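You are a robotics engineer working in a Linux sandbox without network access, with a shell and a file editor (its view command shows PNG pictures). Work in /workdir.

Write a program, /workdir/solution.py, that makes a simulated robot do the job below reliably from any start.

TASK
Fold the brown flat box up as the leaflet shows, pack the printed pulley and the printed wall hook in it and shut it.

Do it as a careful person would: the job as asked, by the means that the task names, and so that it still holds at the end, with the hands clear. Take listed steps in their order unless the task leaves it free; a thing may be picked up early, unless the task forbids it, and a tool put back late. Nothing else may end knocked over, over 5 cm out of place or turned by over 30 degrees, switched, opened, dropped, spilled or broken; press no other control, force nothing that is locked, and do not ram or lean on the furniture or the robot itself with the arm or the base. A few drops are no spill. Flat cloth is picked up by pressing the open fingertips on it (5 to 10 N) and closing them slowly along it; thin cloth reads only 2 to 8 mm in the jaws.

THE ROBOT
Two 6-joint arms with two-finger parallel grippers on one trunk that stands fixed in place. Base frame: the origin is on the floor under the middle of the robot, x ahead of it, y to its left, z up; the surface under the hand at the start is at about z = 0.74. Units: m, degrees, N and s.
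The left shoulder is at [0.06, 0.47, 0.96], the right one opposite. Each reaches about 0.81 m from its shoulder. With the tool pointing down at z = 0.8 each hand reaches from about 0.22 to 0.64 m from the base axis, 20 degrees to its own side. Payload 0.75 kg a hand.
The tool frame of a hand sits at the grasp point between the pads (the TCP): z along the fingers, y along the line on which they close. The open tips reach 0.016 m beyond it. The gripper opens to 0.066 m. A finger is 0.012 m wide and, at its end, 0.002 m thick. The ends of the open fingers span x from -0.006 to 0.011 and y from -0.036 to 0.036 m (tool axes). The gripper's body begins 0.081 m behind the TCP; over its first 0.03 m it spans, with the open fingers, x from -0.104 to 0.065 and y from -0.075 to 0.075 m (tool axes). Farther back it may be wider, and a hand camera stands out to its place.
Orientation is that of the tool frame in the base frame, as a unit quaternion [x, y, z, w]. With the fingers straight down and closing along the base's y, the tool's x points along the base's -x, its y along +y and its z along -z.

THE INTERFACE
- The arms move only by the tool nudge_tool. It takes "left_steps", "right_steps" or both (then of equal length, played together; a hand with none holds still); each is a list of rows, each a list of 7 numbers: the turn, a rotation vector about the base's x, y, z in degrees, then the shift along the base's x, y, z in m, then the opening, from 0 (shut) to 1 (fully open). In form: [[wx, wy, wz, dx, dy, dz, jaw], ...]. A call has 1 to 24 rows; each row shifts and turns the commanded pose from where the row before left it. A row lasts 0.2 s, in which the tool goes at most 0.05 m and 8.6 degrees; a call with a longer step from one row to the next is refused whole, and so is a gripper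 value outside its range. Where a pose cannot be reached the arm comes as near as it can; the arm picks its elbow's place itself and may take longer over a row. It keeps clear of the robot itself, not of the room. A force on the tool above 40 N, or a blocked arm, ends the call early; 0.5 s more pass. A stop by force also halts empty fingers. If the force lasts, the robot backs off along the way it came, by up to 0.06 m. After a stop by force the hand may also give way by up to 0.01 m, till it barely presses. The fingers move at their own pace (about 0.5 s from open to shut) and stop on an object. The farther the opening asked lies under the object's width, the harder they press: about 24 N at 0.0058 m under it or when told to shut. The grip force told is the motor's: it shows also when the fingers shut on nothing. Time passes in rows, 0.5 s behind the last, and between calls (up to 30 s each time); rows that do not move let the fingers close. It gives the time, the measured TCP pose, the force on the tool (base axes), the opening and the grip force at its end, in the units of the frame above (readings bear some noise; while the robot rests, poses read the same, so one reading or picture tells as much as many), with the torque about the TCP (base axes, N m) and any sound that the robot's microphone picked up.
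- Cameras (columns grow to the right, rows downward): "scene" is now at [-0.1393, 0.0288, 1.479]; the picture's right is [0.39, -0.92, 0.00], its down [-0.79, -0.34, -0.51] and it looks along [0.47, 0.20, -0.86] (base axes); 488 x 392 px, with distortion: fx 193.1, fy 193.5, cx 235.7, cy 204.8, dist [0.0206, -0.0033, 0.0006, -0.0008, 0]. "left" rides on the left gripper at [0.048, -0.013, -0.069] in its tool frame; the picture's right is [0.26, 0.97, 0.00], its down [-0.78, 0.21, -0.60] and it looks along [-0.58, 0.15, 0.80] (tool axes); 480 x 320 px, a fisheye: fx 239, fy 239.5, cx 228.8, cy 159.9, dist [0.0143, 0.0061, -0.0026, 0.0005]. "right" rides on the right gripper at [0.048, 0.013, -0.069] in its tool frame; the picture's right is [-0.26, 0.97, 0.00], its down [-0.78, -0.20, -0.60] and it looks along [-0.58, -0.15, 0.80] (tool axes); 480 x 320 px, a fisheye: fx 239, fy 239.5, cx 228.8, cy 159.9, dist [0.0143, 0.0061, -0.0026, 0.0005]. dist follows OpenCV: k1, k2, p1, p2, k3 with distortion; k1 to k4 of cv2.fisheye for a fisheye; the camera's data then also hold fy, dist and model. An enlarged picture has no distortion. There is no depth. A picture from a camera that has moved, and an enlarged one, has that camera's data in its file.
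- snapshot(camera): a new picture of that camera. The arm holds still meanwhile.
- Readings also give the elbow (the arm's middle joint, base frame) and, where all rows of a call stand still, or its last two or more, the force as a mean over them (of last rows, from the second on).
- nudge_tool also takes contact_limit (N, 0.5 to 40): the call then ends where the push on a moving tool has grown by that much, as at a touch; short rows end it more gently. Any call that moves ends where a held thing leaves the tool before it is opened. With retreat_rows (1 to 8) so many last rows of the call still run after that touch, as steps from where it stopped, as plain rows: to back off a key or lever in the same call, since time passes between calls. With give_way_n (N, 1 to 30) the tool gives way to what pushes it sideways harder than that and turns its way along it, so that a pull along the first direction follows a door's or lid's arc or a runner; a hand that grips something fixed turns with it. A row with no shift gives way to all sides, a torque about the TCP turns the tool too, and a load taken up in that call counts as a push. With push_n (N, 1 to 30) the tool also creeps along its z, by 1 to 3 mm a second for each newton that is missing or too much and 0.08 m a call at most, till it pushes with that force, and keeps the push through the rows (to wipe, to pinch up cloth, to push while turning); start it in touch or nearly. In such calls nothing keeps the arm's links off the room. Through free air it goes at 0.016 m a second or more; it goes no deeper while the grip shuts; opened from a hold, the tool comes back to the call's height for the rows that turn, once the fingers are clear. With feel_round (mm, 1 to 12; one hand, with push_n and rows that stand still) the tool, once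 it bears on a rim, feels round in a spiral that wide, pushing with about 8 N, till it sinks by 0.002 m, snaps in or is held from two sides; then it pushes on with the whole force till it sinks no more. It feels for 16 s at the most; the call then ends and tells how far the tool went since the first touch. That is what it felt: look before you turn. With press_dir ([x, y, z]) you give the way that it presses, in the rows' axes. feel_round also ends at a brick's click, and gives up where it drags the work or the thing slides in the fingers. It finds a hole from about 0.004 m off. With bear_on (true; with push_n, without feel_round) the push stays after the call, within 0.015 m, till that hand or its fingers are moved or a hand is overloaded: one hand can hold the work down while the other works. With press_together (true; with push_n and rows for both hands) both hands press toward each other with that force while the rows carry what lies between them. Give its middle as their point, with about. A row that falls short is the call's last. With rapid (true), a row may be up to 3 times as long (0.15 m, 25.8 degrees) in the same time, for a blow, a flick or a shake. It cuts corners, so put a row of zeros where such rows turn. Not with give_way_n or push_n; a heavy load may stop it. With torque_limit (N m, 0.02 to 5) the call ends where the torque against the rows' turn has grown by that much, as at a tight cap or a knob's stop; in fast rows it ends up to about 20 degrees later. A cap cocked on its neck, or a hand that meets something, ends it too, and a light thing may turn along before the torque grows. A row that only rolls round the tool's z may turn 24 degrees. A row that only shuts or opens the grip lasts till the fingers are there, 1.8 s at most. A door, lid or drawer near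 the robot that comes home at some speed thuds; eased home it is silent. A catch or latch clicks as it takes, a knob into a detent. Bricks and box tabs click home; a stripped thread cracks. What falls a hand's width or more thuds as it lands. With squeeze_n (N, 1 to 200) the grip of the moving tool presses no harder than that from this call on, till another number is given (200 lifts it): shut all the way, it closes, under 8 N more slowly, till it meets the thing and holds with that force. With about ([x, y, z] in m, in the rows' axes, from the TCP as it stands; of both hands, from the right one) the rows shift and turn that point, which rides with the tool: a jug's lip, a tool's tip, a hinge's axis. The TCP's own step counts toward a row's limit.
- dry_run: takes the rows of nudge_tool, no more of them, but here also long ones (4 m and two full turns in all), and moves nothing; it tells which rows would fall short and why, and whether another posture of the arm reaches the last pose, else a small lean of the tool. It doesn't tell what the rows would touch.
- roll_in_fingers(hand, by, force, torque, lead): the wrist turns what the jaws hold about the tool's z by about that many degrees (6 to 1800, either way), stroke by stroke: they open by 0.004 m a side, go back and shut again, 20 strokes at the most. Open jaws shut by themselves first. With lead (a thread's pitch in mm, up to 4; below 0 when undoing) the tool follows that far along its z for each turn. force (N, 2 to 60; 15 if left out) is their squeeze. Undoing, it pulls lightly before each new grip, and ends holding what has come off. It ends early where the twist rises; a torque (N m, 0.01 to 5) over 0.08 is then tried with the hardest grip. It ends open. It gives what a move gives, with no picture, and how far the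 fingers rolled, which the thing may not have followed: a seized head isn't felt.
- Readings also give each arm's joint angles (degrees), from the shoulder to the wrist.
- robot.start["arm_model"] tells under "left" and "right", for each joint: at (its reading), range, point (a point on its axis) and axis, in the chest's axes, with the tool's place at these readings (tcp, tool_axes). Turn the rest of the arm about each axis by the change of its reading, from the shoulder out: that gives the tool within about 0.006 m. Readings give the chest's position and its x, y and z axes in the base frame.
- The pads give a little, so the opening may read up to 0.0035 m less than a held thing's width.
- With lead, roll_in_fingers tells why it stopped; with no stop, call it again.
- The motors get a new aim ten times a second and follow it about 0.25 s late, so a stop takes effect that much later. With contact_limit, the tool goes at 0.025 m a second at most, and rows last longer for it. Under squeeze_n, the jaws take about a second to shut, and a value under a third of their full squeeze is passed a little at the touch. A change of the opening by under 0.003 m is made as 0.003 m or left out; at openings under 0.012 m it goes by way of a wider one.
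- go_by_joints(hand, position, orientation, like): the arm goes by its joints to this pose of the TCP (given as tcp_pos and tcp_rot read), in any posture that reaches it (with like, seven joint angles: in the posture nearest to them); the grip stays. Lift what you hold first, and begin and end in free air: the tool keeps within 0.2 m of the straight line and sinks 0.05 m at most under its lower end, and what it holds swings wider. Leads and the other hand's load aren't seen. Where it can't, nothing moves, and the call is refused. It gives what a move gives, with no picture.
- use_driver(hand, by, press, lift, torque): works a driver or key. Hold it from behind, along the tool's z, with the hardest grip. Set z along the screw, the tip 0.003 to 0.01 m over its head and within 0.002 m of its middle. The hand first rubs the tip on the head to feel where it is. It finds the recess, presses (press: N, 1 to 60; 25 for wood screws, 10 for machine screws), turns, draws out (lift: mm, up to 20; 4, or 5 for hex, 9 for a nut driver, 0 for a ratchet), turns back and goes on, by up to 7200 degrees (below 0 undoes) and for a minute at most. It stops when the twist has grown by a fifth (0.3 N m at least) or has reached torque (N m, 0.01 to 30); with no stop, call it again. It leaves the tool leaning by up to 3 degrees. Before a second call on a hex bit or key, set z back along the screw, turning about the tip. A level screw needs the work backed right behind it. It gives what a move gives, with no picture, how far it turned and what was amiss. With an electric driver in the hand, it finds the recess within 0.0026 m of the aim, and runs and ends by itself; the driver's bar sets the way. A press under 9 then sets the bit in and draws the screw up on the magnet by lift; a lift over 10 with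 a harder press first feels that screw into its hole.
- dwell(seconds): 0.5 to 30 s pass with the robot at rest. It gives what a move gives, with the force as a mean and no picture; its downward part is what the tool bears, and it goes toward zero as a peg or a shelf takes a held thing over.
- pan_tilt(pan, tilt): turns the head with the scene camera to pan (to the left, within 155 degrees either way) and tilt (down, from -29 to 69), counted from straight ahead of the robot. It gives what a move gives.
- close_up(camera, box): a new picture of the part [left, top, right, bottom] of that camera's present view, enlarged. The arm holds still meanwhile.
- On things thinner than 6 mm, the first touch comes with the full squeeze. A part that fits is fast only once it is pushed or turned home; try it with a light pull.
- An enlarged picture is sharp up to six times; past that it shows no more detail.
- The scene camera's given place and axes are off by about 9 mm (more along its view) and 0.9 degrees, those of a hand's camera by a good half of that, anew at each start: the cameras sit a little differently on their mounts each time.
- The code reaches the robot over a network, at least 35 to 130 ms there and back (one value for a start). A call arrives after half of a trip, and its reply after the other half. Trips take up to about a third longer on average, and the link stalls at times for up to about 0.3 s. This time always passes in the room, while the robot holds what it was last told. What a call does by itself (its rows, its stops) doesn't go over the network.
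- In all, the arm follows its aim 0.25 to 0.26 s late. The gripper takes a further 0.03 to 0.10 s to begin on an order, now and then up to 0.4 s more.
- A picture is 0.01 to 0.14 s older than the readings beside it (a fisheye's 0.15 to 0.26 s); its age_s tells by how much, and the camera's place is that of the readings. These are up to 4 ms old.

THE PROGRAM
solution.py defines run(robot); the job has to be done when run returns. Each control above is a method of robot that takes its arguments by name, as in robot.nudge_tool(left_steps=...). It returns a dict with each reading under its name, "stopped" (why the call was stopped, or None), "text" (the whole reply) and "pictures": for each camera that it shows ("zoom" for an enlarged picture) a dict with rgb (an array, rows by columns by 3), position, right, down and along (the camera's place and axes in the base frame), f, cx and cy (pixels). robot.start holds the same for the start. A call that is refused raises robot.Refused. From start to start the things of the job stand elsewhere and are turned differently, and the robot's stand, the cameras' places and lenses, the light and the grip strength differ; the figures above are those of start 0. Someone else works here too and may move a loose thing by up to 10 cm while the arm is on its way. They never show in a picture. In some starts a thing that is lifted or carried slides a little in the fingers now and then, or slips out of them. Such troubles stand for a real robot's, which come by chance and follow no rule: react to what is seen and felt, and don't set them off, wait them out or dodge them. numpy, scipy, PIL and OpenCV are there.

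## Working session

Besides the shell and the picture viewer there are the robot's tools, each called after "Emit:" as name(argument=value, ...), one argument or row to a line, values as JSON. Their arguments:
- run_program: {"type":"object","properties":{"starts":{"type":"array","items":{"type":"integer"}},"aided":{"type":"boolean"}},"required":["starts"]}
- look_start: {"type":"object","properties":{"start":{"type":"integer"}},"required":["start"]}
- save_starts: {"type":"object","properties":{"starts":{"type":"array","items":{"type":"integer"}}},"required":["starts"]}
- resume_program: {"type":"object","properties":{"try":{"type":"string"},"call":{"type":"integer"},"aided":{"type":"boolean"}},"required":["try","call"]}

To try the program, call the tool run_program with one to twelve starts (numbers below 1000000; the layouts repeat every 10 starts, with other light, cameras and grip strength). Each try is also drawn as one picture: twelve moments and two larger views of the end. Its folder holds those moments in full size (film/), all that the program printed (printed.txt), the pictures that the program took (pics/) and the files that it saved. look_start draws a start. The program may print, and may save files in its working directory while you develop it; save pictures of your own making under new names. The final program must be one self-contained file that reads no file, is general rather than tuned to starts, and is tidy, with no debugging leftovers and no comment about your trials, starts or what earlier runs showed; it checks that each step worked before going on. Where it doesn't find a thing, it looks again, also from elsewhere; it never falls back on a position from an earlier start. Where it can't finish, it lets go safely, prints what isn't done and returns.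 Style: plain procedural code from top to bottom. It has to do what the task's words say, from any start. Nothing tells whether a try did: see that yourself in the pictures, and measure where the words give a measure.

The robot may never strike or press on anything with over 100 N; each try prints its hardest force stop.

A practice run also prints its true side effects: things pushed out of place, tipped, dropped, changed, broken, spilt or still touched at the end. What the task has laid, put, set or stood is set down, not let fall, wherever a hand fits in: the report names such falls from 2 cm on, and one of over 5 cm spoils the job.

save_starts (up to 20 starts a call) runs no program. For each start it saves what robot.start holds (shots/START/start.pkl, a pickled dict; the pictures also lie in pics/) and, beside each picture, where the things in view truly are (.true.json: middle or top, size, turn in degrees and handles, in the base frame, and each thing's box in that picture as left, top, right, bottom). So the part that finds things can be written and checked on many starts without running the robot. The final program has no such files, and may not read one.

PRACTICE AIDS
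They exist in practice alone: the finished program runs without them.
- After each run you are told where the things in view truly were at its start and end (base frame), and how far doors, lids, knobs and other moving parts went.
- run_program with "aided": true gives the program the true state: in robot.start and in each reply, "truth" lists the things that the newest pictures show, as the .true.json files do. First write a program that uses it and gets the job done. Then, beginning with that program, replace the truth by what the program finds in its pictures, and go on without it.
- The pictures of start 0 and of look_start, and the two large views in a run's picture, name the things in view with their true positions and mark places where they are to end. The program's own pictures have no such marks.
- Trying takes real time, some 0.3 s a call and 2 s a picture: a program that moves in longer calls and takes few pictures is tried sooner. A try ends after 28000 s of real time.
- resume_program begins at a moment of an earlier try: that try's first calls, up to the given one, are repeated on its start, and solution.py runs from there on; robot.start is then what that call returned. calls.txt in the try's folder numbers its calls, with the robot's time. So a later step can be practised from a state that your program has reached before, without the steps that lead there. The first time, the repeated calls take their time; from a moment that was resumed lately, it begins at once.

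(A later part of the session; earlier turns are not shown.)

```bash
cd /workdir; cat src/d_see2.py src/h_run.py; cat dev/dbg.py
```

```text
# ---------------------------------------------------------------- seeing the half-folded box and the parts
# Every picture is laid out on the table's plane, where a thing covers the shadow that it casts from the camera.

CELL = 0.0015
GRID = np.arange(0.15, 0.85, CELL), np.arange(-0.55, 0.45, CELL)
SLABS = {name: np.array([(x, y, z) for x, y in panel[3] for z in (0, THICK)]) for name, panel in PANELS.items()}


def cast(eye, points):
    """Where the rays from a camera through these points meet the table."""
    rays = points - eye
    return eye[:2] + rays[:, :2] * (TABLE - eye[2]) / np.minimum(rays[:, 2:], -0.02)


def shadow(eye, pose, frames):
    mask = np.zeros((len(GRID[0]), len(GRID[1])), 'uint8')
    for name, (A, a) in frames.items():
        cells = (cast(eye, from_box(SLABS[name] @ A.T + a, pose)) - [GRID[0][0], GRID[1][0]]) / CELL
        cv2.fillConvexPoly(mask, cv2.convexHull(np.round(16 * cells[:, ::-1]).astype('int32')), 1, shift=4)
    return mask


def table_colours(pic):
    rgb = top_view(dict(pic, rgb=cv2.GaussianBlur(pic['rgb'], (0, 0), 0.8)), *GRID, TABLE)
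    r, g, b = np.nan_to_num(rgb).transpose(2, 0, 1)
    return (r - b) / (r + g + b + 30), r + g + b, g < 0.9 * b


def learn_colours(pic):
    """How warm the table and the card look to this camera, and how bright the card is."""
    warmth, bright, _ = table_colours(pic)
    card = shadow(pic['position'], S['box'], panel_frames({}))
    lit = bright > 0.4 * np.percentile(bright[card > 0], 90)
    around, card = (cv2.dilate(card, np.ones((21, 21))) > card) & lit, (card > 0) & lit
    S['colours'][pic.get('hand', 'scene')] = np.percentile(warmth[around], 35), np.median(warmth[card]), np.median(bright[card])


def card_votes(pic):
    """+1 where the picture shows card, -1 where it shows something else, 0 where it cannot tell."""
    table, card, usual = S['colours'][pic.get('hand', 'scene')]
    warmth, bright, purple = table_colours(pic)
    votes = np.clip(4 * ((warmth - table) / (card - table) - 0.55), -1, 1)
    dark = cv2.morphologyEx(((bright < 0.55 * usual) & (votes < 0)).astype('uint8'), cv2.MORPH_OPEN, np.ones((3, 3)))
    votes[(dark > 0) | (bright < 0.25 * usual) | purple | S['clutter']] = 0
    return votes.astype('float32')


def learn_clutter():
    """Leave out the places around the flat box that could be taken for card, such as the floor."""
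    scene = corrected(S['scene'])
    blank = cv2.dilate(shadow(scene['position'], S['box'], panel_frames({})), np.ones((15, 15)))
    S['clutter'] = cv2.dilate(((card_votes(scene) > -0.3) & (blank == 0)).astype('uint8'), np.ones((7, 7))) > 0


def match_box(pics, free=(), steps=(8, 4, 2, 1, 0.5)):
    """The pose and the free folds whose shadows cover the card best, and how well their rims agree (1 at best)."""
    views = [(pic['position'], card_votes(pic)) for pic in pics]
    scale = np.array([0.001, 0.001, 0.4] + [1.0] * len(free))

    def shadows(x):
        frames = panel_frames({**S['folds'], **dict(zip(free, x[3:]))})
        return [(shadow(eye, x[:3], frames), votes) for eye, votes in views]

    def score(x):
        return sum(cv2.mean(votes, mask)[0] * cv2.countNonZero(mask) for mask, votes in shadows(x))

    x = np.r_[S['box'], [S['folds'].get(name, 0) for name in free]]
    for step in steps:
        best, improved = score(x), True
        while improved:
            improved = False
            for move in step * np.vstack([np.diag(scale), -np.diag(scale)]):
                while (tried := score(x + move)) > best:
                    x, best, improved = x + move, tried, True
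        if step == 8:
            for i in range(3, len(x)):
                x = max((np.r_[x[:i], angle, x[i + 1:]] for angle in (x[i], *range(0, 101, 10))), key=score)
    mask, votes = shadows(x)[0]
    inner, outer = mask > cv2.erode(mask, np.ones((11, 11))), cv2.dilate(mask, np.ones((11, 11))) > mask
    agree = (votes[inner].sum() - votes[outer].sum()) / (np.abs(votes[inner | outer]).sum() + 100)
    return x[:3], dict(zip(free, x[3:])), agree


def box_picture(half=0.22):
    return close_look(from_box([0, -0.06, 0.03]), half)


def away(pose, distance, degrees):
    return np.linalg.norm(S['box'][:2] - pose[:2]) > distance or abs(S['box'][2] - pose[2]) > degrees


def locate():
    """Find the box's pose anew; while its lid lies flat, the lid's cut edges tell it best."""
    free = ('back',) if S['folds'].get('back') else ()
    for half in (0.22, 0.26, 0.3, 0.22):
        pic, before = box_picture(half), S['box']
        S['box'], folds, agree = match_box([pic], free)
        if agree > 0.6 and not away(before, 0.03, 10):
            S['folds'].update(folds)
            if not free:
                flat = [name for name, (A, _) in panel_frames(S['folds']).items() if A[2, 2] > 0.999]
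                S['box'], _ = fit_flat([pic], flat, S['box'], (8, 4))
            return
    raise Failed('the box was not found')


def watch_box():
    if away(match_box([box_picture()], steps=(4, 2, 1))[0], 0.007, 3):
        raise Failed('the box has moved')


def check_fold(name, least, *hands):
    """Measure a fold with the scene camera and the cameras of these hands."""
    angle = match_box([box_picture()] + [take(hand) for hand in hands], (name,), (8, 4, 2))[1][name]
    if angle < least:
        S['folds'][name] = max(angle, 0)
        raise Failed('the %s stands at only %.0f degrees' % (name, angle))


# name: the outline, the place to grip it and the width there. The hook is gripped across its x.
PARTS = {'pulley': (0.025 * np.array([rz(a)[0, :2] for a in range(0, 360, 15)]), (0, 0), 0.05),
         'wall hook': (np.array([(-36, -18), (36, -18), (36, 18), (7, 18), (7, 11), (29, 11), (29, -3), (21, -11), (-36, -11)]) / 1000,
                       (-0.014, -0.0145), 0.007)}
PART_HEIGHT = 0.019


def part_colour(name, rgb):
    r, g, b = np.nan_to_num(rgb).transpose(2, 0, 1)
    if name == 'pulley':
        return (np.minimum(g, b) - r > 0.08 * (r + g + b) + 4) & (b > 0.78 * g) & (g > 0.8 * b)
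    return (np.minimum(r, b) - g > 0.05 * (r + g + b) + 3) & (b > 0.6 * r) & (r > 0.6 * b)


def fit_part(name, pic, near, reach):
    """A part's place, turn and side up within `reach` of a point, and how well its shape fits there."""
    cell, size = 0.001, 70
    xs, ys = (c + np.arange(-reach - size * cell, reach + size * cell, cell) for c in near[:2])
    seen = part_colour(name, top_view(pic, xs, ys, TABLE)).astype('float32')
    seen = cv2.morphologyEx(seen, cv2.MORPH_CLOSE, np.ones((5, 5)))
    best = dict(fit=0.0)
    for yaw, mirror in [(0, 1)] if name == 'pulley' else [(yaw, mirror) for yaw in range(0, 360, 4) for mirror in (1, -1)]:
        outline, shape = near[:2] + (PARTS[name][0] * [1, mirror]) @ rz(yaw)[:2, :2].T, np.zeros((2 * size + 1, 2 * size + 1), 'uint8')
        for z in np.linspace(TABLE, TABLE + PART_HEIGHT, 6):
            corners = (cast(pic['position'], np.column_stack([outline, np.full(len(outline), z)])) - near[:2]) / cell + size
            cv2.fillPoly(shape, [np.round(16 * corners[:, ::-1]).astype('int32')], 1, shift=4)
        shared = cv2.matchTemplate(seen, shape.astype('float32'), cv2.TM_CCORR)
        i, j = np.unravel_index(shared.argmax(), shared.shape)
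        fit = shared[i, j] / (shape.sum() + seen[i:i + 2 * size + 1, j:j + 2 * size + 1].sum() - shared[i, j])
        if fit > best['fit']:
            best = dict(fit=fit, place=np.array([xs[i + size], ys[j + size], TABLE]), yaw=yaw, mirror=mirror)
    return best


def search_part(name, pic):
    """The patch of a picture that is most like the part in colour and shape."""
    cell = 0.003
    xs, ys = np.arange(0.24, 0.80, cell), np.arange(-0.42, 0.42, cell)
    seen = part_colour(name, top_view(pic, xs, ys, TABLE + PART_HEIGHT / 2)).astype('uint8')
    _, _, stats, middles = cv2.connectedComponentsWithStats(seen)
    areas, parts = stats[1:, 4] * cell ** 2, [dict(fit=0.0)]
    for k in [k for k in np.argsort(np.abs(areas - 0.0024)) if 0.0003 < areas[k] < 0.005][:2]:
        near = np.array([xs[0] + cell * middles[k + 1, 1], ys[0] + cell * middles[k + 1, 0], TABLE])
        parts.append(fit_part(name, pic if 'hand' in pic else close_look(near, 0.09), near, 0.03))
    return max(parts, key=lambda part: part['fit'])


def find_part(name):
    """Look for a part with the scene camera; if that does not show it whole, with each hand's camera too."""
    parts = [search_part(name, close_look(np.array([0.52, 0, TABLE]), 0.32))]
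    for hand, x, y, azimuth in (('right', 0.52, -0.25, 60), ('left', 0.52, 0.25, -60), ('right', 0.36, -0.36, 0), ('left', 0.36, 0.16, -90)):
        if parts[-1]['fit'] > 0.65:
            break
        swing({hand: joints_for(hand, np.array([x, y, 1.0]), tool(azimuth, 0))}, OPENING, rest=3)
        parts.append(search_part(name, take(hand)))
        stand_back(hand)
    part = max(parts, key=lambda part: part['fit'])
    if part['fit'] < 0.35:
        raise Failed('the %s was not found' % name)
    return part


# ---------------------------------------------------------------- the job

# What to do, and the box's pose (x, y, turn) at which both arms reach well for it.
STEPS = (('fold the near side up', (0.44, -0.055, -12), fold_side, -1),
         ('fold the far side up', (0.418, -0.055, -12), fold_side, 1),
         ('fold the back ears in', (0.418, -0.055, -12), fold_ears, 'right'),
         ('fold the front ears in', (0.42, 0.085, 0), fold_ears, 'left'),
         ('fold the front wall up', (0.42, 0.085, 0), curl_front),
         ('lock the front wall', (0.42, 0.085, 0), lock_front),
         ('fold the back wall up', (0.40, 0.02, 5), raise_back),
         ('fold the near wing in', (0.39, 0.05, -25), fold_wing, -1),
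         ('fold the far wing in', (0.39, 0.05, -25), fold_wing, 1),
         ('fold the flap in', (0.39, -0.02, 10), fold_flap),
         ('pack the pulley', (0.38, 0.0, -20), pack, 'pulley'),
         ('pack the wall hook', (0.38, 0.0, -20), pack, 'wall hook'),
         ('shut the lid', (0.42, 0.03, 5), shut_lid))


def place_box(pose):
    for _ in range(4):
        locate()
        if not away(pose, 0.01, 4):
            return
        if S['folds'].get('inner', 0) < 90:
            shift_box(pose)
        else:
            carry_box(pose)
    raise Failed('the box could not be moved into reach')


def back_off():
    """Open the fingers a little, draw them out along themselves and stand back."""
    for hand in HANDS[::-1]:
        try:
            p, R = true_pose(hand)
            if p[2] < TABLE + 0.2:
                line(hand, [way(opening=min(gap(hand) + 0.02, OPENING)), way(p - 0.04 * R[:, 2])], END)
            stand_back(hand)
        except Failed as trouble:
            print('While backing off, %s.' % trouble)


def perform(what, pose, action, *arguments):
    for _ in range(4):
        try:
            place_box(pose)
            action(*arguments)
            return True
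        except Failed as trouble:
            print('Trying to %s: %s.' % (what, trouble))
            back_off()
    return False


def run(robot):
    left = list(STEPS)
    try:
        begin(robot)
        calibrate()
        while left and perform(*left[0]):
            left.pop(0)
    except (Failed, robot.Refused) as trouble:
        print('Stopping: %s.' % trouble)
        back_off()
    print('Not done: %s.' % ', '.join(step[0] for step in left) if left else 'The box is folded, packed and shut.')

# ======== development aids
import builtins, pickle, glob, time
np.set_printoptions(precision=4,suppress=True,linewidth=200)
D={'n':0,'truth':{}}
def print(*a,**k):
    with open('log.txt','a') as f: builtins.print(*a,file=f,**k)
_note=note
def note(r):
    D['n']+=1
    for t in r.get('truth',[]): D['truth'][t['name'].replace('brown flat box ','')]=t
    if 'clock' in r:
        extra=[l for l in r['text'].split('\n') if not l.startswith(('stops so far','clock','left_','right_','chest','head pan','left joints allow','right joints allow'))]
        if extra: print('   !',D['n'],[e[:90] for e in extra])
    return _note(r)
SHORT={'right side':'sN','left side':'sF','right front ear':'fN','left front ear':'fF','right back ear':'bN','left back ear':'bF','front wall':'F','wall top':'T','inner wall':'I','back wall':'B','lid':'L','right lid wing':'wN','left lid wing':'wF','lid flap':'P'}
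def fm(v,k=1,d=0): return '['+' '.join(f'{x*k:.{d}f}' for x in v)+']'
def truebox():
    b=D['truth']['brown flat box']; return np.array([*b['centre'][:2],(b['yaw'])%360-180])
def tstate(ang=None):
    T=D['truth']; b=T.get('brown flat box')
    if not b: return ''
    return ' '.join(['box',fm(to_box(b['centre']),1000),f"{truebox()[2]-S['box'][2]:.0f}/{b['tilt']}"]+[f"{s}={T[n]['now']:.0f}" for n,s in SHORT.items() if n in T and (s in ang.split() if ang else abs(T[n]['now'])>1.5)])
def show(h,tag='',ang=None,point=TIP):
    save(D['n'],True); p,R,_=S['goal'][h]; t=tip_at(h,point)
    print(D['n'],tag,h[0],'tip',fm(to_box(t),1000),'err',fm(to_box(t)-to_box(p+R@point),1000),'F',fm(np.array(S['reading'][h+'_force'])@rz(S['box'][2])),tstate(ang))
def save(tag,quiet=False):
    a={k:v for k,v in S.items() if k not in('robot','dbg')}
    a['reading']={k:v for k,v in a['reading'].items() if k not in('pictures','truth')}
    if 'scene' in a: a['scene']={k:(v if k!='rgb' else v.shape) for k,v in a['scene'].items() if k!='brown'}
    pickle.dump((a,D),open(f'state_{tag}.pkl','wb'))
    if not quiet: print('SAVED',tag,'call',D['n'])
def load(robot,run,tag):
    st=open('/workdir/dev/start.txt').read().strip() if False else '*'
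    a,b=pickle.load(open(glob.glob(f'/workdir/runs/{run}*/state_{tag}.pkl')[0],'rb')); S.update(a); S.setdefault('doubt',{}); D.update(b); S['robot']=robot
    if isinstance(S['scene']['rgb'],tuple): S['scene']['rgb']=np.zeros(S['scene']['rgb'],'uint8')
bp=lambda *p: from_box(p)
def look(X=0,Y=0,half=0.14): return close_look(bp(X,Y,0.03),half)
def bR(az,tilt,lean=0,roll=0):
    return rz(S['box'][2]) @ ry(lean) @ tool(az,tilt,roll)
def goto(hand,p,R,point=TIP,opening=None):
    swing({hand:joints_for(hand,p,R,point)},opening)

import sys as _sys
def where(skip=('line','attempt','wait','play','swing','where','_w','report','run','<module>','<lambda>')):
    f=_sys._getframe(1); out=[]
    while f:
        if f.f_code.co_name in globals() and f.f_code.co_name not in skip: out.append((f.f_code.co_name,f.f_lineno-f.f_code.co_firstlineno))
        f=f.f_back
    return out
_line,_wait,_locate,_standback=line,wait,locate,stand_back
def _changes():
    T=D['truth']; b=T.get('brown flat box'); last=D.setdefault('last',{})
    if not b: return ''
    o=[]
    for n,s in SHORT.items():
        if n in T and s in D.get('ang','').split(): last[s]=T[n]['now']; o.append(f"{s}={last[s]:.1f}")
        elif n in T and abs(T[n]['now']-last.get(s,0))>1.5: last[s]=T[n]['now']; o.append(f"{s}={last[s]:.0f}")
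    return ' '.join(['box',fm(to_box(b['centre']),1000),f"{(truebox()[2]-S['box'][2]+180)%360-180:.0f}/{b['tilt']:.0f}"]+o)
def line(hand,ways,point=TIP,rest=0,**o):
    t=_line(hand,ways,point,rest,**o); w=where() or [('run',0)]
    if not S.get('offline'):
        save(D['n'],True)
        if w[0][0] not in D.get('quiet',('fly','stand_back','let_go')):
            p,R,_=S['goal'][hand]; a=tip_at(hand,point); r=S['reading']
            print(D['n'],'%s:%d'%w[0],hand[0],fm(to_box(a),1000),'e',fm(to_box(a)-to_box(p+R@point),1000),'F',fm(np.array(r[hand+'_force'])@rz(S['box'][2])),f"g{gap(hand)*1000:.0f}/{r[hand+'_grasp_force']:.0f}",_changes())
            if D.get('film') and w[0][0] in D['film']: look(*D.get('at',(0,0,0.16)))
    return t
def locate(*a,**k):
    r=_locate(*a,**k) if not S.get('offline') else 999
    if not S.get('offline'): save(D['n'],True); print(D['n'],'located',fm(S['box'],1,3),r,tstate(),'t=%.0f'%S['reading']['clock'])
    return r

_check_fold,_watch,_match,_perform,_find_part,_plan=check_fold,watch_box,match_box,perform,find_part,plan_grip
def match_box(pics,free=(),*a,**k):
    r=_match(pics,free,*a,**k); T=D['truth']
    if 'brown flat box' in T:
        tb=truebox(); d=(r[0]-tb); d[2]=(d[2]+180)%360-180
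        print(D['n'],'  match',len(pics),fm(d*[1000,1000,1],1,1),{n:int(v) for n,v in r[1].items()},'%.2f'%r[2])
    else: print(D['n'],'  match',len(pics),fm(r[0],1,3),{n:int(v) for n,v in r[1].items()},'%.2f'%r[2])
    return r
def perform(what,*a):
    D['todo']=what; save(D['n'],True); print('==',D['n'],what,'t=%.0f'%S['reading']['clock'],tstate())
    return _perform(what,*a)
def find_part(name):
    p=_find_part(name); t=D['truth'].get('printed '+name)
    print(D['n'],'found',name,fm(p['place'][:2],1,3),p['yaw'],p['mirror'],'%.2f'%p['fit'],t and (t['centre'],t['yaw'],t['tilt'])); return p
def plan_grip(name,part):
    r=_plan(name,part)
    if not S.get('offline'): print(D['n'],'plan',*r[:3],fm(r[3],1000))
    return r
def go_on(robot,run,tag,first=None,last=None,steps=None):
    load(robot,run,tag); names=[s[0] for s in STEPS]
    i=names.index(D['todo']) if first is None else first
    for st in STEPS[i:last]:
        if not perform(*st): print('GAVE UP'); break
    print('== end',D['n'],'t=%.0f'%S['reading']['clock'],tstate()); save(D['n'],True)
_run=run
def run(robot):
    _run(robot); print('== end',D['n'],'t=%.0f'%S['reading']['clock'],tstate())
```

```bash
cd /workdir; cat src/e_fold.py
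```

```text
# ---------------------------------------------------------------- holding, shifting and folding

SIDE = {'left': 1, 'right': -1}
OTHER = {'left': 'right', 'right': 'left'}
END = np.array([0.0025, 0.0, 0.016])
HEEL = np.array([0.0085, 0.0, 0.016])
FLANK = np.array([0.0185, 0.0, -0.012])


def wait(seconds):
    note(S['robot'].dwell(seconds=seconds))


def box_vector(v):
    return rz(S['box'][2]) @ np.asarray(v, float)


def leaned(R, outward, degrees):
    """The tool leant so that its body hangs out along a direction of the box."""
    return turn(degrees * np.cross(UP, box_vector(outward))) @ R


def pad(R, outward, opening, point=END):
    """The tip of the finger that stands farther out along a direction of the box."""
    return point + [0, np.sign(R[:, 1] @ box_vector(outward)) * opening / 2, 0]


def aimed_at(hand):
    return S['goal'][hand][0] + S['goal'][hand][1] @ END


def safe_height():
    return TABLE + (0.21 if S['folds'].get('back') else 0.11)


def rise(hand):
    if aimed_at(hand)[2] < safe_height() - 0.001:
        line(hand, [way(np.r_[aimed_at(hand)[:2], safe_height()], speed=0.025)], END)


def fly(hand, p, R, point=END, opening=None, watch=False):
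    """Rise, cross over at a safe height and come down to a place; a box that nothing holds is watched on the way."""
    rise(hand)
    swing({hand: joints_for(hand, np.r_[p[:2], max(p[2], safe_height())], R, point)}, opening, rest=0)
    if watch:
        watch_box()
    line(hand, [way(p, speed=0.025)], point)
    if watch:
        watch_box()


def stand_back(*hands):
    for hand in hands:
        rise(hand)
    swing({hand: inverse(hand, np.array([0.38, 0.27 * SIDE[hand] - 0.07, 0.98]), tool(-60 * SIDE[hand], 10)) for hand in hands}, OPENING)


def pinching(hand):
    return 0.0008 < gap(hand) < 0.013 and S['reading'][hand + '_grasp_force'] > 3


def check_pinch(hand, name):
    if not pinching(hand):
        raise Failed('the %s is not between the fingers' % name)


def heel(R):
    """The middle between the fingertips' lowest corners."""
    return np.array([0.0085 if R[2, 0] < 0 else -0.003, 0.0, 0.016])


def hold(hand, place, azimuth, tilt, roll=0, opening=OPENING, force=6):
    """Hold the card down with the fingertips."""
    point = heel(box_tool(azimuth, tilt, roll))
    fly(hand, from_box([*place, 0.02]), box_tool(azimuth, tilt, roll), point, opening, watch=True)
    line(hand, [way(from_box([*place, THICK])), way(push=-force * UP)], point, rest=1)


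def let_go(hand):
    point = heel(S['goal'][hand][1])
    p = tip_at(hand, point)
    line(hand, [way(p, speed=0.008), way(p + 0.02 * UP)], point)


def together(ways, point):
    """Both hands go through their waypoints in step."""
    tracks = {hand: line_track(hand, ways[hand], point) for hand in ways}
    n = max(len(track) for track in tracks.values())
    for hand, track in tracks.items():
        table = np.array([[*S['aim'][hand], S['opening'][hand]]] + [[*q, opening] for q, opening in track])
        steps = np.column_stack([np.interp(np.linspace(0, 1, n + 1)[1:], np.linspace(0, 1, len(table)), column) for column in table.T])
        tracks[hand] = [(step[:6], step[6]) for step in steps]
    return play(tracks, rest=1)


def shift_box(pose):
    """Slide the box to a pose, with one hand on its bottom and one on its lid."""
    places = {'left': (0, 0.02), 'right': (0, -0.19)}
    tools = {}
    for hand, place in places.items():
        ends = [(from_box([*place, 0], at) - SHOULDER[hand])[:2] for at in (S['box'], pose)]
        tools[hand] = tool(heading(sum(ends)), np.clip(300 * (max(map(np.linalg.norm, ends)) - 0.55), 10, 38))
        fly(hand, from_box([*place, 0.02]), tools[hand], HEEL, 0.008, watch=True)
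    together({hand: [way(from_box([*place, THICK])), way(push=-4 * UP)] for hand, place in places.items()}, HEEL)
    S['box'] = np.array(pose, float)
    goals = {hand: from_box([*place, THICK]) for hand, place in places.items()}
    together({hand: [way(goal, push=-4 * UP, speed=0.012)] for hand, goal in goals.items()}, HEEL)
    together({hand: [way(goal + (goal - tip_at(hand, HEEL)) * [1, 1, 0], push=-4 * UP)] for hand, goal in goals.items()}, HEEL)
    together({hand: [way(tip_at(hand, HEEL)), way(tip_at(hand, HEEL) + 0.02 * UP)] for hand in HANDS}, HEEL)
    stand_back(*HANDS)


def pry(hand, edge, outward, azimuth):
    """Raise a flat panel's cut edge: nip it against a fingertip that stands on the card, and roll over that tip."""
    edge, outward = np.array([*edge, 0.0]), np.array([*outward, 0.0])

    def nip(inward, height, roll, opening, force):
        R = leaned(box_tool(azimuth, 0), -outward, roll)
        inner = from_box(edge - inward * outward + height * UP)
        return way(inner + R @ (END - pad(R, -outward, opening)), R, opening, -force * UP, 0.008)

    for roll in (-2, -1, -3):
        first = nip(0.060, 0.02, roll, OPENING, 0)
        fly(hand, first['p'], first['R'], END, OPENING, watch=True)
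        line(hand, [nip(0.060, 0.004, roll, OPENING, 0), nip(0.060, 0.004, roll, OPENING, 13)], END, rest=1)
        line(hand, [nip(0.058, 0.004, roll, 0.053, 13)] * 3 + [nip(0.058, 0.004, 28, 0.049, 7)], END)
        nipped = S['reading'][hand + '_grasp_force'] > 1.5
        wait(4)
        line(hand, [nip(0.057, 0.004, 28, 0.049, 0), nip(0.057, 0.008, 28, 0.056, 0), nip(0.057, 0.04, 28, 0.056, 0)], END)
        stand_back(hand)
        locate()
        if nipped:
            return


def sweep(hand, crease, outward, width, azimuth, tilt, lean, angle, name):
    """Get a fingertip under a raised edge, push the panel over to an angle and hold it there while the crease sets."""
    crease, outward = np.array([*crease, THICK / 2]), np.array([*outward, 0.0])
    R = leaned(box_tool(azimuth, tilt), outward, lean)
    tip = pad(R, outward, OPENING, HEEL)

    def arc(a, force, radius=width - 0.009):
        along, normal = (np.cos(np.radians(b)) * outward + np.sin(np.radians(b)) * UP for b in (a, a + 90))
        return way(from_box(crease + radius * along - 0.0015 * normal), push=force * box_vector(normal))

    outside = from_box(crease + (width + 0.008) * outward)
    fly(hand, outside + 0.015 * UP, R, tip, OPENING)
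    line(hand, [way(outside, speed=0.006), arc(4, 0)], tip)
    line(hand, [arc(a, min(a / 25, 3)) for a in np.linspace(15, angle, 9)], tip, rest=1)
    wait(8)
    line(hand, [arc(a, 0) for a in np.linspace(angle - 15, 0.6 * angle - 20, 4)], tip)
    S['folds'][name] = 0.6 * angle


def fold_side(s):
    where = 'far' if s > 0 else 'near'
    pry('right', (s * 0.129, -0.055), (s, 0), 90)
    hold('left', (-s * 0.015, 0.05), -90, 30)
    sweep('right', (s * 0.0815, -0.045), (s, 0), 0.0475, 90, 22 if s < 0 else 28, 18 if s < 0 else 12, 135, where + ' side')
    let_go('left')
    stand_back(*HANDS)
    check_fold(where + ' side', 62, *HANDS)


def fold_ear(hand, s):
    """Take an ear by its faces, turn it round its crease and hold it there while the crease sets."""
    e = SIDE[hand]
    name = ('far ' if s > 0 else 'near ') + ('front ear' if e > 0 else 'back ear')
    if name in S['folds']:
        return

    def at(angle, height=0.031, opening=None):
        p = from_box([s * 0.085, e * 0.0735, height] + rz(s * e * angle) @ [0, e * 0.034, 0])
        return way(p, box_tool(e * (s * min(angle, wrist_stop) - 90), 0), opening, speed=0.012)

    # The back wall jams on ears that stick out, so the back ears are bent farther.
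    most, wrist_stop = 128 if e > 0 else 147, 100
    while wrist_stop < most and joint_margin(joints_for(hand, at(wrist_stop)['p'], at(wrist_stop)['R'], END)) > 4:
        wrist_stop += 1
    first = at(0)
    fly(hand, first['p'], first['R'], END, 0.03)
    line(hand, [at(0, opening=0)], END, rest=2)
    check_pinch(hand, name)
    line(hand, [at(a) for a in np.linspace(12, most, 12)], END)
    wait(9)
    check_pinch(hand, name)
    rest = 0.6 * most
    line(hand, [at(a) for a in np.linspace(most - 12, rest, 4)] + [at(rest, opening=0.025), at(rest, 0.065)], END)
    S['folds'][name] = rest


def fold_ears(hand):
    e = SIDE[hand]
    hold(OTHER[hand], (0, -e * 0.042), 90 * e, 32, 180, 0.012)
    for s in (-1, 1):
        fold_ear(hand, s)
    let_go(OTHER[hand])
    stand_back(*HANDS)


def on_panel(name, point, folds):
    """Where a point of the flat blank gets to with these folds."""
    A, a = panel_frames(folds)[name]
    return from_box(A @ np.asarray(point, float) + a)


def on_inner_wall(along, wall, over):
    """A point of the inner wall's outer face and the way into the card there (box frame), for these two bends."""
    inner = max(min(over / 2, 10), over - 90)
    A, a = panel_frames({'front': wall, 'top': over - inner, 'inner': inner})['inner']
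    return A @ [0.0, 0.1316 + along, 0] + a, A[:, 2]


def curl_front():
    """Raise the front wall by the inner wall's end, and bend the two creases at its top in."""
    def at(along, wall, over, force=0.0):
        p, normal = on_inner_wall(along, wall, over)
        return way(from_box(p), push=force * box_vector(normal), speed=0.006)

    pry('left', (0, 0.178), (0, 1), 0)
    hold('right', (0, -0.034), 90, 32, 180, 0.012, force=8)
    R = leaned(box_tool(0, 0), (0, 1, 0), 35)
    tip = pad(R, (0, 1, 0), OPENING)
    fly('left', from_box([0, 0.187, 0.015]), R, tip, OPENING)
    line('left', [way(from_box([0, 0.187, 0.0015]), speed=0.006), at(0.037, 1, 4)], tip)
    line('left', [at(0.036, *w) for w in ((10, 15, 0.3), (24, 22, 0.8), (38, 25, 1.3), (52, 25, 1.7), (66, 25, 2), (80, 25, 2),
                                          (92, 30, 3), (93, 45, 3.5), (93, 60, 3), (93, 70, 2))], tip)
    wait(6)
    line('left', [at(0.036, 80, 55), at(0.036, 65, 48), at(0.036, 50, 40), at(0.04, 35, 35)], tip)
    S['folds'].update(front=54, top=20, inner=18)
    let_go('right')
    stand_back(*HANDS)
    check_fold('front', 35, *HANDS)


def bear_on_back_ears(height, opening, force):
    """Pressing on the back ears draws both sides upright."""
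    line('right', [way(from_box([0, -0.075, height]), opening=opening, push=-force * UP, speed=0.004)], FLANK, rest=1)


def roll_inner_wall():
    """With one finger outside the front wall, the other rolls the inner wall over the ears and squeezes it flat."""
    def span(wall, over, outside, height, inward, down, along=0.035):
        front, back = on_inner_wall(along, wall, over)[0], np.array([0, 0.0767 + outside, height])
        lean = np.degrees(np.arctan2(front[2] - back[2], back[1] - front[1]))
        return way(from_box((front + back) / 2), leaned(box_tool(0, 0), (0, 1, 0), lean), np.linalg.norm(front - back),
                   box_vector([0, -inward, -down]), 0.005)

    def astride(width, height, down, opening):
        return way(from_box([0, 0.0785 - width / 2, height]), box_tool(0, 0), opening, -down * UP, 0.004)

    if S['folds']['top'] < 40:
        up = ((42, 34, 0.092, 0.050, 0, 0), (56, 40, 0.068, 0.054, 0.3, 0), (70, 45, 0.044, 0.055, 0.8, 0))
        over = ((88, 52, 0.018, 0.048, 1.2, 1), (90, 70, 0.010, 0.037, 1, 2, 0.034), (90, 92, 0.008, 0.031, 0.5, 3, 0.034))
        outside = 0.007
    else:
        up = ((40, 70, 0.06, 0.032, 0, 0), (54, 70, 0.032, 0.03, 0, 0), (70, 70, 0.016, 0.03, 0.8, 0, 0.03))
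        over = ((90, 70, 0.002, 0.031, 2, 0, 0.027), (90, 100, 0.002, 0.031, 2, 1, 0.028))
        outside = 0.002
    first = span(*up[0])
    fly('left', first['p'], first['R'], END, first['opening'])
    line('left', [span(*w) for w in up[1:]], END)
    bear_on_back_ears(0.04, 0.047, 7)
    S['folds'].update(top=55, inner=40)
    line('left', [span(*w) for w in over], END)
    # The inner wall only just fits between the sides, so they are left free to give way.
    bear_on_back_ears(0.044, 0.05, 0)
    line('left', [span(90, 110, outside, 0.028, 0, 3), span(90, 125, outside, 0.025, 0, 3, 0.036), span(90, 140, outside, 0.022, 0, 2.5, 0.037),
                  astride(0.036, 0.012, 1.5, 0.036), astride(0.034, 0.007, 0, 0.034)], END)
    line('left', [astride(0.024, 0.007, 0, 0.022), astride(0.016, 0.008, 0, 0.01), astride(0.01, 0.008, 0, 0)], END, rest=2)
    # The tabs scrape over the bottom; if they stick, easing the wall upward frees them.
    for lift in (2, 4, 6):
        if gap('left') > 0.012:
            line('left', [astride(0.01, 0.008, -lift, 0)], END, rest=3)
    if gap('left') > 0.012:
        line('left', [astride(0.03, 0.008, 2, OPENING), astride(0.03, 0.075, 0, OPENING)], END)
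        raise Failed('the inner wall jammed')
    line('left', [astride(0.01, 0.008, 8, 0)], END, rest=2)
    line('left', [astride(0.01, 0.008, 8, 0.008)], END, rest=4)
    bear_on_back_ears(0.041, 0.05, 4)
    line('left', [astride(0.01, 0.008, 2, 0.02), astride(0.01, 0.008, 0, 0.045), astride(0.01, 0.075, 0, 0.045)], END)
    learn_command('left', 0.8)


def press_ridge(offset=0.0):
    """Press the front wall's top down with both fingertips."""
    swing({'left': joints_for('left', from_box([0, 0.0705 + offset, 0.07]), box_tool(-90, 0), END)}, 0.05)
    learn_command('left', 0.8)
    line('left', [way(from_box([0, 0.0705 + offset, 0.052]), speed=0.005), way(push=-18 * UP, speed=0.005)], END, rest=10)
    line('left', [way(from_box([0, 0.0705 + offset, 0.07]))], END)


def lock_front():
    """The right hand draws both sides upright; the left one rolls the inner wall down and presses till its tabs click."""
    clicks = S['clicks']
    fly('right', from_box([0, -0.077, 0.07]), box_tool(90, 60), FLANK, OPENING, watch=True)
    line('right', [way(from_box([0, -0.077, 0.049])), way(push=-5 * UP)], FLANK, rest=1)
    bear_on_back_ears(0.043, 0.055, 8)
    roll_inner_wall()
    for offset in (0, -0.003, 0.003):
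        press_ridge(offset)
        if S['clicks'] > clicks:
            break
    line('right', [way(speed=0.004), way(from_box([0, -0.074, 0.07]))], FLANK)
    stand_back(*HANDS)
    if S['clicks'] == clicks:
        raise Failed('the tabs did not click')
    S['folds'].update(dict.fromkeys([name for name in PANELS if 'side' in name or 'ear' in name.split()] + ['front', 'top', 'inner'], 90))
    check_fold('front', 78, *HANDS)
```

```bash
cd /workdir; cat src/f_lid.py src/g_pack.py
```

```text
# ---------------------------------------------------------------- the back wall, the wings and the flap

# Tool axes in the flat blank: fingers along the lid toward the bottom, one on each face of the card.
ALONG_LID = np.array([[-1.0, 0, 0], [0, 0, 1], [0, 1, 0]])


def at_panel(name, folds, point, R, opening=None, tipped=0.0, **options):
    """A waypoint that rides with a panel; the box may be tipped over its front edge."""
    A, a = panel_frames(folds)[name]
    T, edge = rx(-tipped), np.array([0, 0.078, 0])
    return way(from_box(T @ (A @ point + a - edge) + edge), rz(S['box'][2]) @ T @ A @ R, opening, **options)


def on_front_wall(tipped=0.0, height=0.02, **options):
    return at_panel('bottom', {}, [0, 0.0735, height], tool(0, 0), tipped=tipped, **options)


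def take_front_wall():
    if not pinching('left'):
        above = on_front_wall(height=0.065)
        fly('left', above['p'], above['R'], END, 0.04, watch=True)
        line('left', [on_front_wall()], END)
        line('left', [way(opening=0)], END, rest=2)
        check_pinch('left', 'front wall')
        line('left', [way(push=-5 * UP)], END)


def leave_front_wall():
    if pinching('left'):
        line('left', [way(opening=0.04), way(aimed_at('left') + 0.05 * UP)], END)
        stand_back('left')


def carry_box(pose):
    """Slide the box by its front wall."""
    take_front_wall()
    start, ways = S['box'], []
    for t in np.linspace(0.25, 1, 4):
        S['box'] = start + t * (np.array(pose) - start)
        ways.append(on_front_wall(speed=0.01))
    line('left', ways + [way(push=-5 * UP)], END, rest=2)


def raise_back():
    """Tip the box so that a finger gets under the lid, and swing the back wall up by it."""
    def under(back, tipped=0.0, depth=0.07, clear=0.0, **options):
        R = rx(0.28 * back) @ ALONG_LID
        tip = np.array([0, depth - 0.308, -clear])
        return at_panel('lid', {'back': back}, tip + R[:, 1] * OPENING / 2, R, OPENING, tipped, **options)

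    take_front_wall()
    fly('right', from_box([0, -0.115, 0.028]), box_tool(90, 45), END, OPENING)
    line('right', [way(from_box([0, -0.062, 0.028])), way(from_box([0, -0.115, 0.035]), speed=0.02)], END)
    stand_back('right')
    line('left', [on_front_wall(t, speed=0.005) for t in (5, 10, 15)], END)
    first = under(0, 15, -0.02, 0.025)
    fly('right', first['p'], first['R'], END, OPENING)
    line('right', [under(0, 15, clear=0.025), under(0, 15)], END)
    together({'left': [on_front_wall(t, speed=0.003) for t in (10, 5, 0)] + [way(push=-6 * UP)],
              'right': [under(b, t, speed=0.004) for b, t in ((12, 10), (24, 5), (36, 0))]}, END)
    line('right', [under(b, speed=0.006) for b in range(44, 101, 8)], END)
    wait(6)
    line('right', [under(b) for b in range(92, 51, -8)] + [under(48, clear=0.01), under(48, 0, -0.02, 0.01)], END)
    S['folds'].update(back=42)
    stand_back('right')
    check_fold('back', 30, 'right')


def fold_wing(s):
    """Turn a wing in by its faces, so far that it springs back to about a right angle."""
    name = ('far' if s > 0 else 'near') + ' wing'

    def grip(angle, slant=60, out=0.0, opening=None):
        R = rz(s * slant) @ ALONG_LID @ rz(90 - 90 * s)
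        return at_panel(name, {**S['folds'], name: angle}, [s * 0.097, -0.222, THICK / 2] - out * R[:, 2], R, opening)

    start = S['folds'].get(name, 0)
    first = grip(start, 25, 0.05)
    take_front_wall()
    fly('right', first['p'], first['R'], END, 0.036)
    line('right', [grip(start, 25), grip(start, 25, opening=0)], END, rest=2)
    check_pinch('right', name)
    line('right', [grip(a, 25) for a in np.linspace(start, 70, 7)] + [grip(70, 25, opening=0.016)], END)
    line('right', [grip(70), grip(70, opening=0)], END, rest=2)
    check_pinch('right', name)
    line('right', [grip(a) for a in (80, 90, 100, 110, 120, 128, 135, 141, 147)], END, rest=1)
    wait(12)
    line('right', [grip(a) for a in (135, 120, 105, 90)] + [grip(86, opening=0.03), grip(86, out=0.04)], END)
    S['folds'][name] = 86
    stand_back('right')
    check_fold(name, 70, 'right')


def fold_flap():
    R = rz(-10) @ ALONG_LID

    def grip(angle, out=0.0, opening=None):
        return at_panel('flap', {**S['folds'], 'flap': angle}, [0, -0.288, THICK / 2] - out * R[:, 2], R, opening)

    start = S['folds'].get('flap', 0)
    first = grip(start, 0.04)
    take_front_wall()
    fly('right', first['p'], first['R'], END, OPENING)
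    line('right', [grip(start), grip(start, opening=0)], END, rest=2)
    check_pinch('right', 'flap')
    line('right', [grip(a) for a in np.linspace(start + 10, 98, 9)], END)
    wait(8)
    line('right', [grip(a) for a in (85, 72, 60)] + [grip(56, opening=0.04), grip(56, 0.04)], END)
    S['folds'].update(flap=56)
    stand_back('right')
    check_fold('flap', 38, 'right')


def lower_lid():
    """With the left hand on the front wall, the right one pushes the lid over near its hinge till the wings are inside."""
    def behind(back, lid, along, tilt, force=0.0, clear=0.0):
        R = leaned(box_tool(0, 0), (0, -1, 0), tilt)
        A, a = panel_frames({'back': back, 'lid': lid})['lid']
        tip = from_box(A @ [0, -0.1247 - along, -clear] + a)
        return way(tip - 0.032 * R[:, 1], R, 0.06, force * box_vector(A[:, 2]), 0.008)

    R = box_tool(-90, 55, 180)
    fly('left', from_box([0, 0.075, 0.07]), R, heel(R), OPENING, watch=True)
    line('left', [way(from_box([0, 0.075, 0.051])), way(push=-7 * UP)], heel(R), rest=1)
    first = behind(40, 0, 0.125, 60, clear=0.025)
    fly('right', first['p'], first['R'], END, first['opening'])
    line('right', [behind(*w) for w in ((42, 0, 0.125, 60), (55, 0, 0.11, 58, 0.3), (68, 0, 0.09, 55, 0.6), (80, 0, 0.07, 52, 1),
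                                        (90, 0, 0.052, 50, 1.3), (90, 15, 0.05, 48, 2.5), (90, 30, 0.05, 46, 2.5))], END)
    line('right', [behind(90, 42, 0.05, 44, 2.5), behind(90, 52, 0.05, 42, 3), behind(90, 62, 0.05, 40, 3)], END, rest=1)
    line('left', [way(from_box([0, 0.075, 0.053])), way(from_box([0, 0.13, 0.06]))], heel(R))


def tuck_flap():
    """One finger of the left hand bears the lid down while the other bends the flap in behind the front wall."""
    def straddle(lid, flap, force=0.0, above=0.0, down=1.0):
        frames = panel_frames({'back': 89, 'lid': lid, 'flap': flap})
        top, front = (frames[name][0] @ [0, y, 0] + frames[name][1] for name, y in (('lid', -0.2376), ('flap', -0.2946)))
        lean = np.degrees(np.arctan2(top[2] - front[2], front[1] - top[1]))
        return way(from_box((top + front) / 2 + above * UP), leaned(box_tool(0, 0), (0, 1, 0), lean), np.linalg.norm(top - front),
                   box_vector([0, -force, -down]), 0.005)

    def on_top(lid, lean, down):
        R = leaned(box_tool(0, 0), (0, 1, 0), lean)
        top = on_panel('lid', [0, -0.2376, 0], {'back': 90, 'lid': lid})
        return way(top + 0.03 * R[:, 1], R, 0.06, -down * UP, 0.005)

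    first = straddle(62, 54, 0, 0.03, 0)
    fly('left', first['p'], first['R'], END, first['opening'])
    line('left', [straddle(62, 54, 0, 0, 0), straddle(66, 58, 0.3)], END, rest=1)
    line('left', [straddle(66, 70, 1.5), straddle(67, 85, 3), straddle(69, 103, 4.5)], END, rest=1)
    line('left', [straddle(74, 103, 4), straddle(78, 100, 3.5)], END, rest=1)
    line('left', [on_top(80, 20, 1.5), on_top(90, 0, 3)], END, rest=1)
    line('left', [on_top(90, 0, 5)], END, rest=1)
    stand_back('right')
    wait(10)
    line('left', [on_top(90, 0, 0), on_top(80, 0, 0)], END)
    stand_back('left')


def shut_lid():
    leave_front_wall()
    lower_lid()
    tuck_flap()
    S['folds'].update(back=90, lid=90, flap=90)
    wait(5)
    check_fold('lid', 84, *HANDS)
    check_fold('flap', 70, *HANDS)


# ---------------------------------------------------------------- packing

def block(xs, ys, zs):
    return [(x, y, z) for x in np.linspace(*xs, 5) for y in np.linspace(*ys, 5) for z in zs]


# Points of the gripper's rail, bracket and camera, from between the fingertips.
HULL = np.array(block((-0.02, 0.032), (-0.075, 0.075), (-0.075, -0.105)) + block((-0.105, -0.03), (-0.022, 0.022), (-0.083, -0.14))
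                + block((0.035, 0.065), (-0.028, 0.028), (-0.062, -0.095))) - END
FINGERS = np.array(block((-0.005, 0.005), (-0.035, 0.035), (0,)) + block((-0.025, 0.025), (-0.055, 0.055), (-0.05,)))


def clearance(p, R):
    """How far a gripper beside the open box keeps from the table, the tray and the lid."""
    x, y, z = to_box(p + np.vstack([FINGERS, HULL]) @ R.T).T
    tray = np.max([np.abs(x) - 0.085, np.abs(y) - 0.08, z - 0.052], axis=0)
    lid = np.max([np.abs(x) - 0.085, np.abs(y + 0.155) - 0.08, z - 0.17], axis=0)
    if np.abs(to_box(p)[:2]).max() < 0.08:
        tray, lid = tray[len(FINGERS):], lid[len(FINGERS):]
    return min(z[len(FINGERS):].min(), tray.min(), lid.min())


def comfort(hand, p, R):
    """How many degrees the arm's joints keep from their limits and from the stretched arm."""
    q = joints_for(hand, p, R, END)
    return min(joint_margin(q), q[2] - 24)


def part_grip(name, part, hand, tilt, roll):
    """The tool's axes, and the fingertips' place for an opening, that grip a part with the fingers tilted outward."""
    _, (u, v), width = PARTS[name]
    middle = part['place'] + rz(part['yaw']) @ [u, part['mirror'] * v, PART_HEIGHT / 2]
    R = tool(heading(middle - SHOULDER[hand]), tilt)
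    if name == 'wall hook':
        across = unit(np.cross(R[:, 2], rz(part['yaw'])[:, 0]))
        R = np.column_stack([np.cross(across, R[:, 2]), across, R[:, 2]])
    R = R @ rz(roll)

    def place(opening):
        height = TABLE + 0.003 + abs(R[2, 1]) * opening / 2 + 0.006 * abs(R[2, 0])
        return middle + R[:, 2] * (height - middle[2]) / R[2, 2]

    return R, place


def place_in_box(name, part, hand, R, p):
    """The best of the ways to set a part that is held like this down in its half of the bottom: comfort, place, axes."""
    options = []
    for side in (1, -1):
        if name == 'pulley':
            spin, spot = S['box'][2] + 90 * side - heading(R[:, 1]), (-0.03, -0.003)
        else:
            spin, spot = S['box'][2] + 90 * side - part['yaw'], (0.025 if side * part['mirror'] < 0 else 0.037, -0.004 - 0.014 * side)
        grip = part['place'] + rz(part['yaw']) @ [PARTS[name][1][0], part['mirror'] * PARTS[name][1][1], 0]
        p1, R1 = from_box([*spot, THICK]) + rz(spin) @ (p - grip), rz(spin) @ R
        wrist = abs(joints_for(hand, p1, R1, END)[5] - joints_for(hand, p, R, END)[5])
        options.append((min(comfort(hand, p1 + z * UP, R1) for z in (0, 0.07)) - wrist / 100, p1, R1))
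    return max(options, key=lambda option: option[0])


def plan_grip(name, part):
    """The hand, tilt and roll that reach a part best, and the slide that brings it nearer if it is too far off to be lifted."""
    options = []
    for hand, tilt, roll, most in itertools.product(HANDS, range(0, 51, 5), (0, 180, 90, 270), (0, 0.04, 0.08, 0.2)):
        if roll % 180 and (name != 'pulley' or tilt > 5):
            continue
        R, place = part_grip(name, part, hand, tilt, roll)
        p, slide = place(PARTS[name][2]), [0.55, 0.2 * SIDE[hand], TABLE] - part['place']
        slide *= min(most / max(np.linalg.norm(slide), 0.001), 1)
        if not most and (tilt > 10 or place_in_box(name, part, hand, R, p)[0] < 8):
            continue
        path = [p + t * slide - back * R[:, 2] for t in (0, 0.5, 1) for back in (0, 0.08)]
        ease, room = min(comfort(hand, point, R) for point in path), min(clearance(point, R) for point in path)
        if ease > 0 and room > 0.003:
            merit = 40 * (not most) + 60 * np.linalg.norm(slide) + min(ease, 12) + 1000 * min(room, 0.015) - 0.4 * tilt
            options.append((merit - abs(joints_for(hand, p, R, END)[5]) / 100 - roll % 180 / 30, hand, tilt, roll, slide))
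    if not options:
        raise Failed('the %s lies where no hand gets at it' % name)
    return max(options, key=lambda option: option[0])[1:]


def holding(hand, name):
    width = PARTS[name][2]
    return S['reading'][hand + '_grasp_force'] > 3 and 0.4 * width < gap(hand) < width + 0.015


def grip_part(name, part, hand, tilt, roll):
    """Look again from close by, then close the fingers on the part. Tells how it was gripped, or None."""
    width = PARTS[name][2]
    opening = min(width + 0.026, OPENING)
    R, place = part_grip(name, part, hand, tilt, roll)
    above = place(opening) - 0.06 * R[:, 2]
    rise(hand)
    swing({hand: joints_for(hand, above - 0.08 * R[:, 2], R, END)}, OPENING, rest=0)
    line(hand, [way(above, speed=0.02)], END, rest=3)
    again = fit_part(name, take(hand), part['place'], 0.03)
    if again['fit'] < 0.45 or np.linalg.norm(again['place'] - part['place']) > 0.015:
        return None
    if again['fit'] > 0.65:
        if np.cos(np.radians(again['yaw'] - part['yaw'])) < 0.95:
            return None
        part = again
    R, place = part_grip(name, part, hand, tilt, roll)
    line(hand, [way(place(opening) - 0.04 * R[:, 2], R, opening), way(place(opening), speed=0.006)], END, rest=1)
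    line(hand, [way(place(width + 0.008), opening=width + 0.008, speed=0.005), way(opening=0)], END, rest=2)
    return (part, R, place(width + 0.008)) if holding(hand, name) else None


def release(hand, name):
    line(hand, [way(opening=min(max(gap(hand), PARTS[name][2]) + 0.013, OPENING), speed=0.004)], END, rest=1)
    line(hand, [way(aimed_at(hand) - 0.08 * S['goal'][hand][1][:, 2])], END)


def in_box(name, part):
    """Whether the part lies on the bottom, clear of where the wings and the flap come down."""
    outline = np.column_stack([PARTS[name][0] * [1, part['mirror']], 0 * PARTS[name][0][:, 0]])
    x, y, _ = to_box(part['place'] + outline @ rz(part['yaw']).T).T
    return np.abs(x).max() < 0.074 and -0.076 < y.min() and y.max() < 0.06


def pack(name):
    leave_front_wall()
    set_down = False
    for _ in range(8):
        part = find_part(name)
        locate()
        if set_down and in_box(name, part):
            return
        set_down = False
        hand, tilt, roll, slide = plan_grip(name, part)
        gripped = grip_part(name, part, hand, tilt, roll)
        if gripped:
            part, R, p = gripped
            if slide.any():
                line(hand, [way(p + slide)], END, rest=1)
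            else:
                _, p1, R1 = place_in_box(name, part, hand, R, p)
                line(hand, [way(p + 0.075 * UP)], END)
                if holding(hand, name):
                    swing({hand: joints_for(hand, p1 + 0.072 * UP, R1, END)})
                if holding(hand, name):
                    line(hand, [way(p1 + 0.02 * UP), way(p1, push=-1.5 * UP, speed=0.005)], END, rest=2)
                    set_down = holding(hand, name)
        release(hand, name)
        stand_back(hand)
    raise Failed('the %s could not be put in the box' % name)
```

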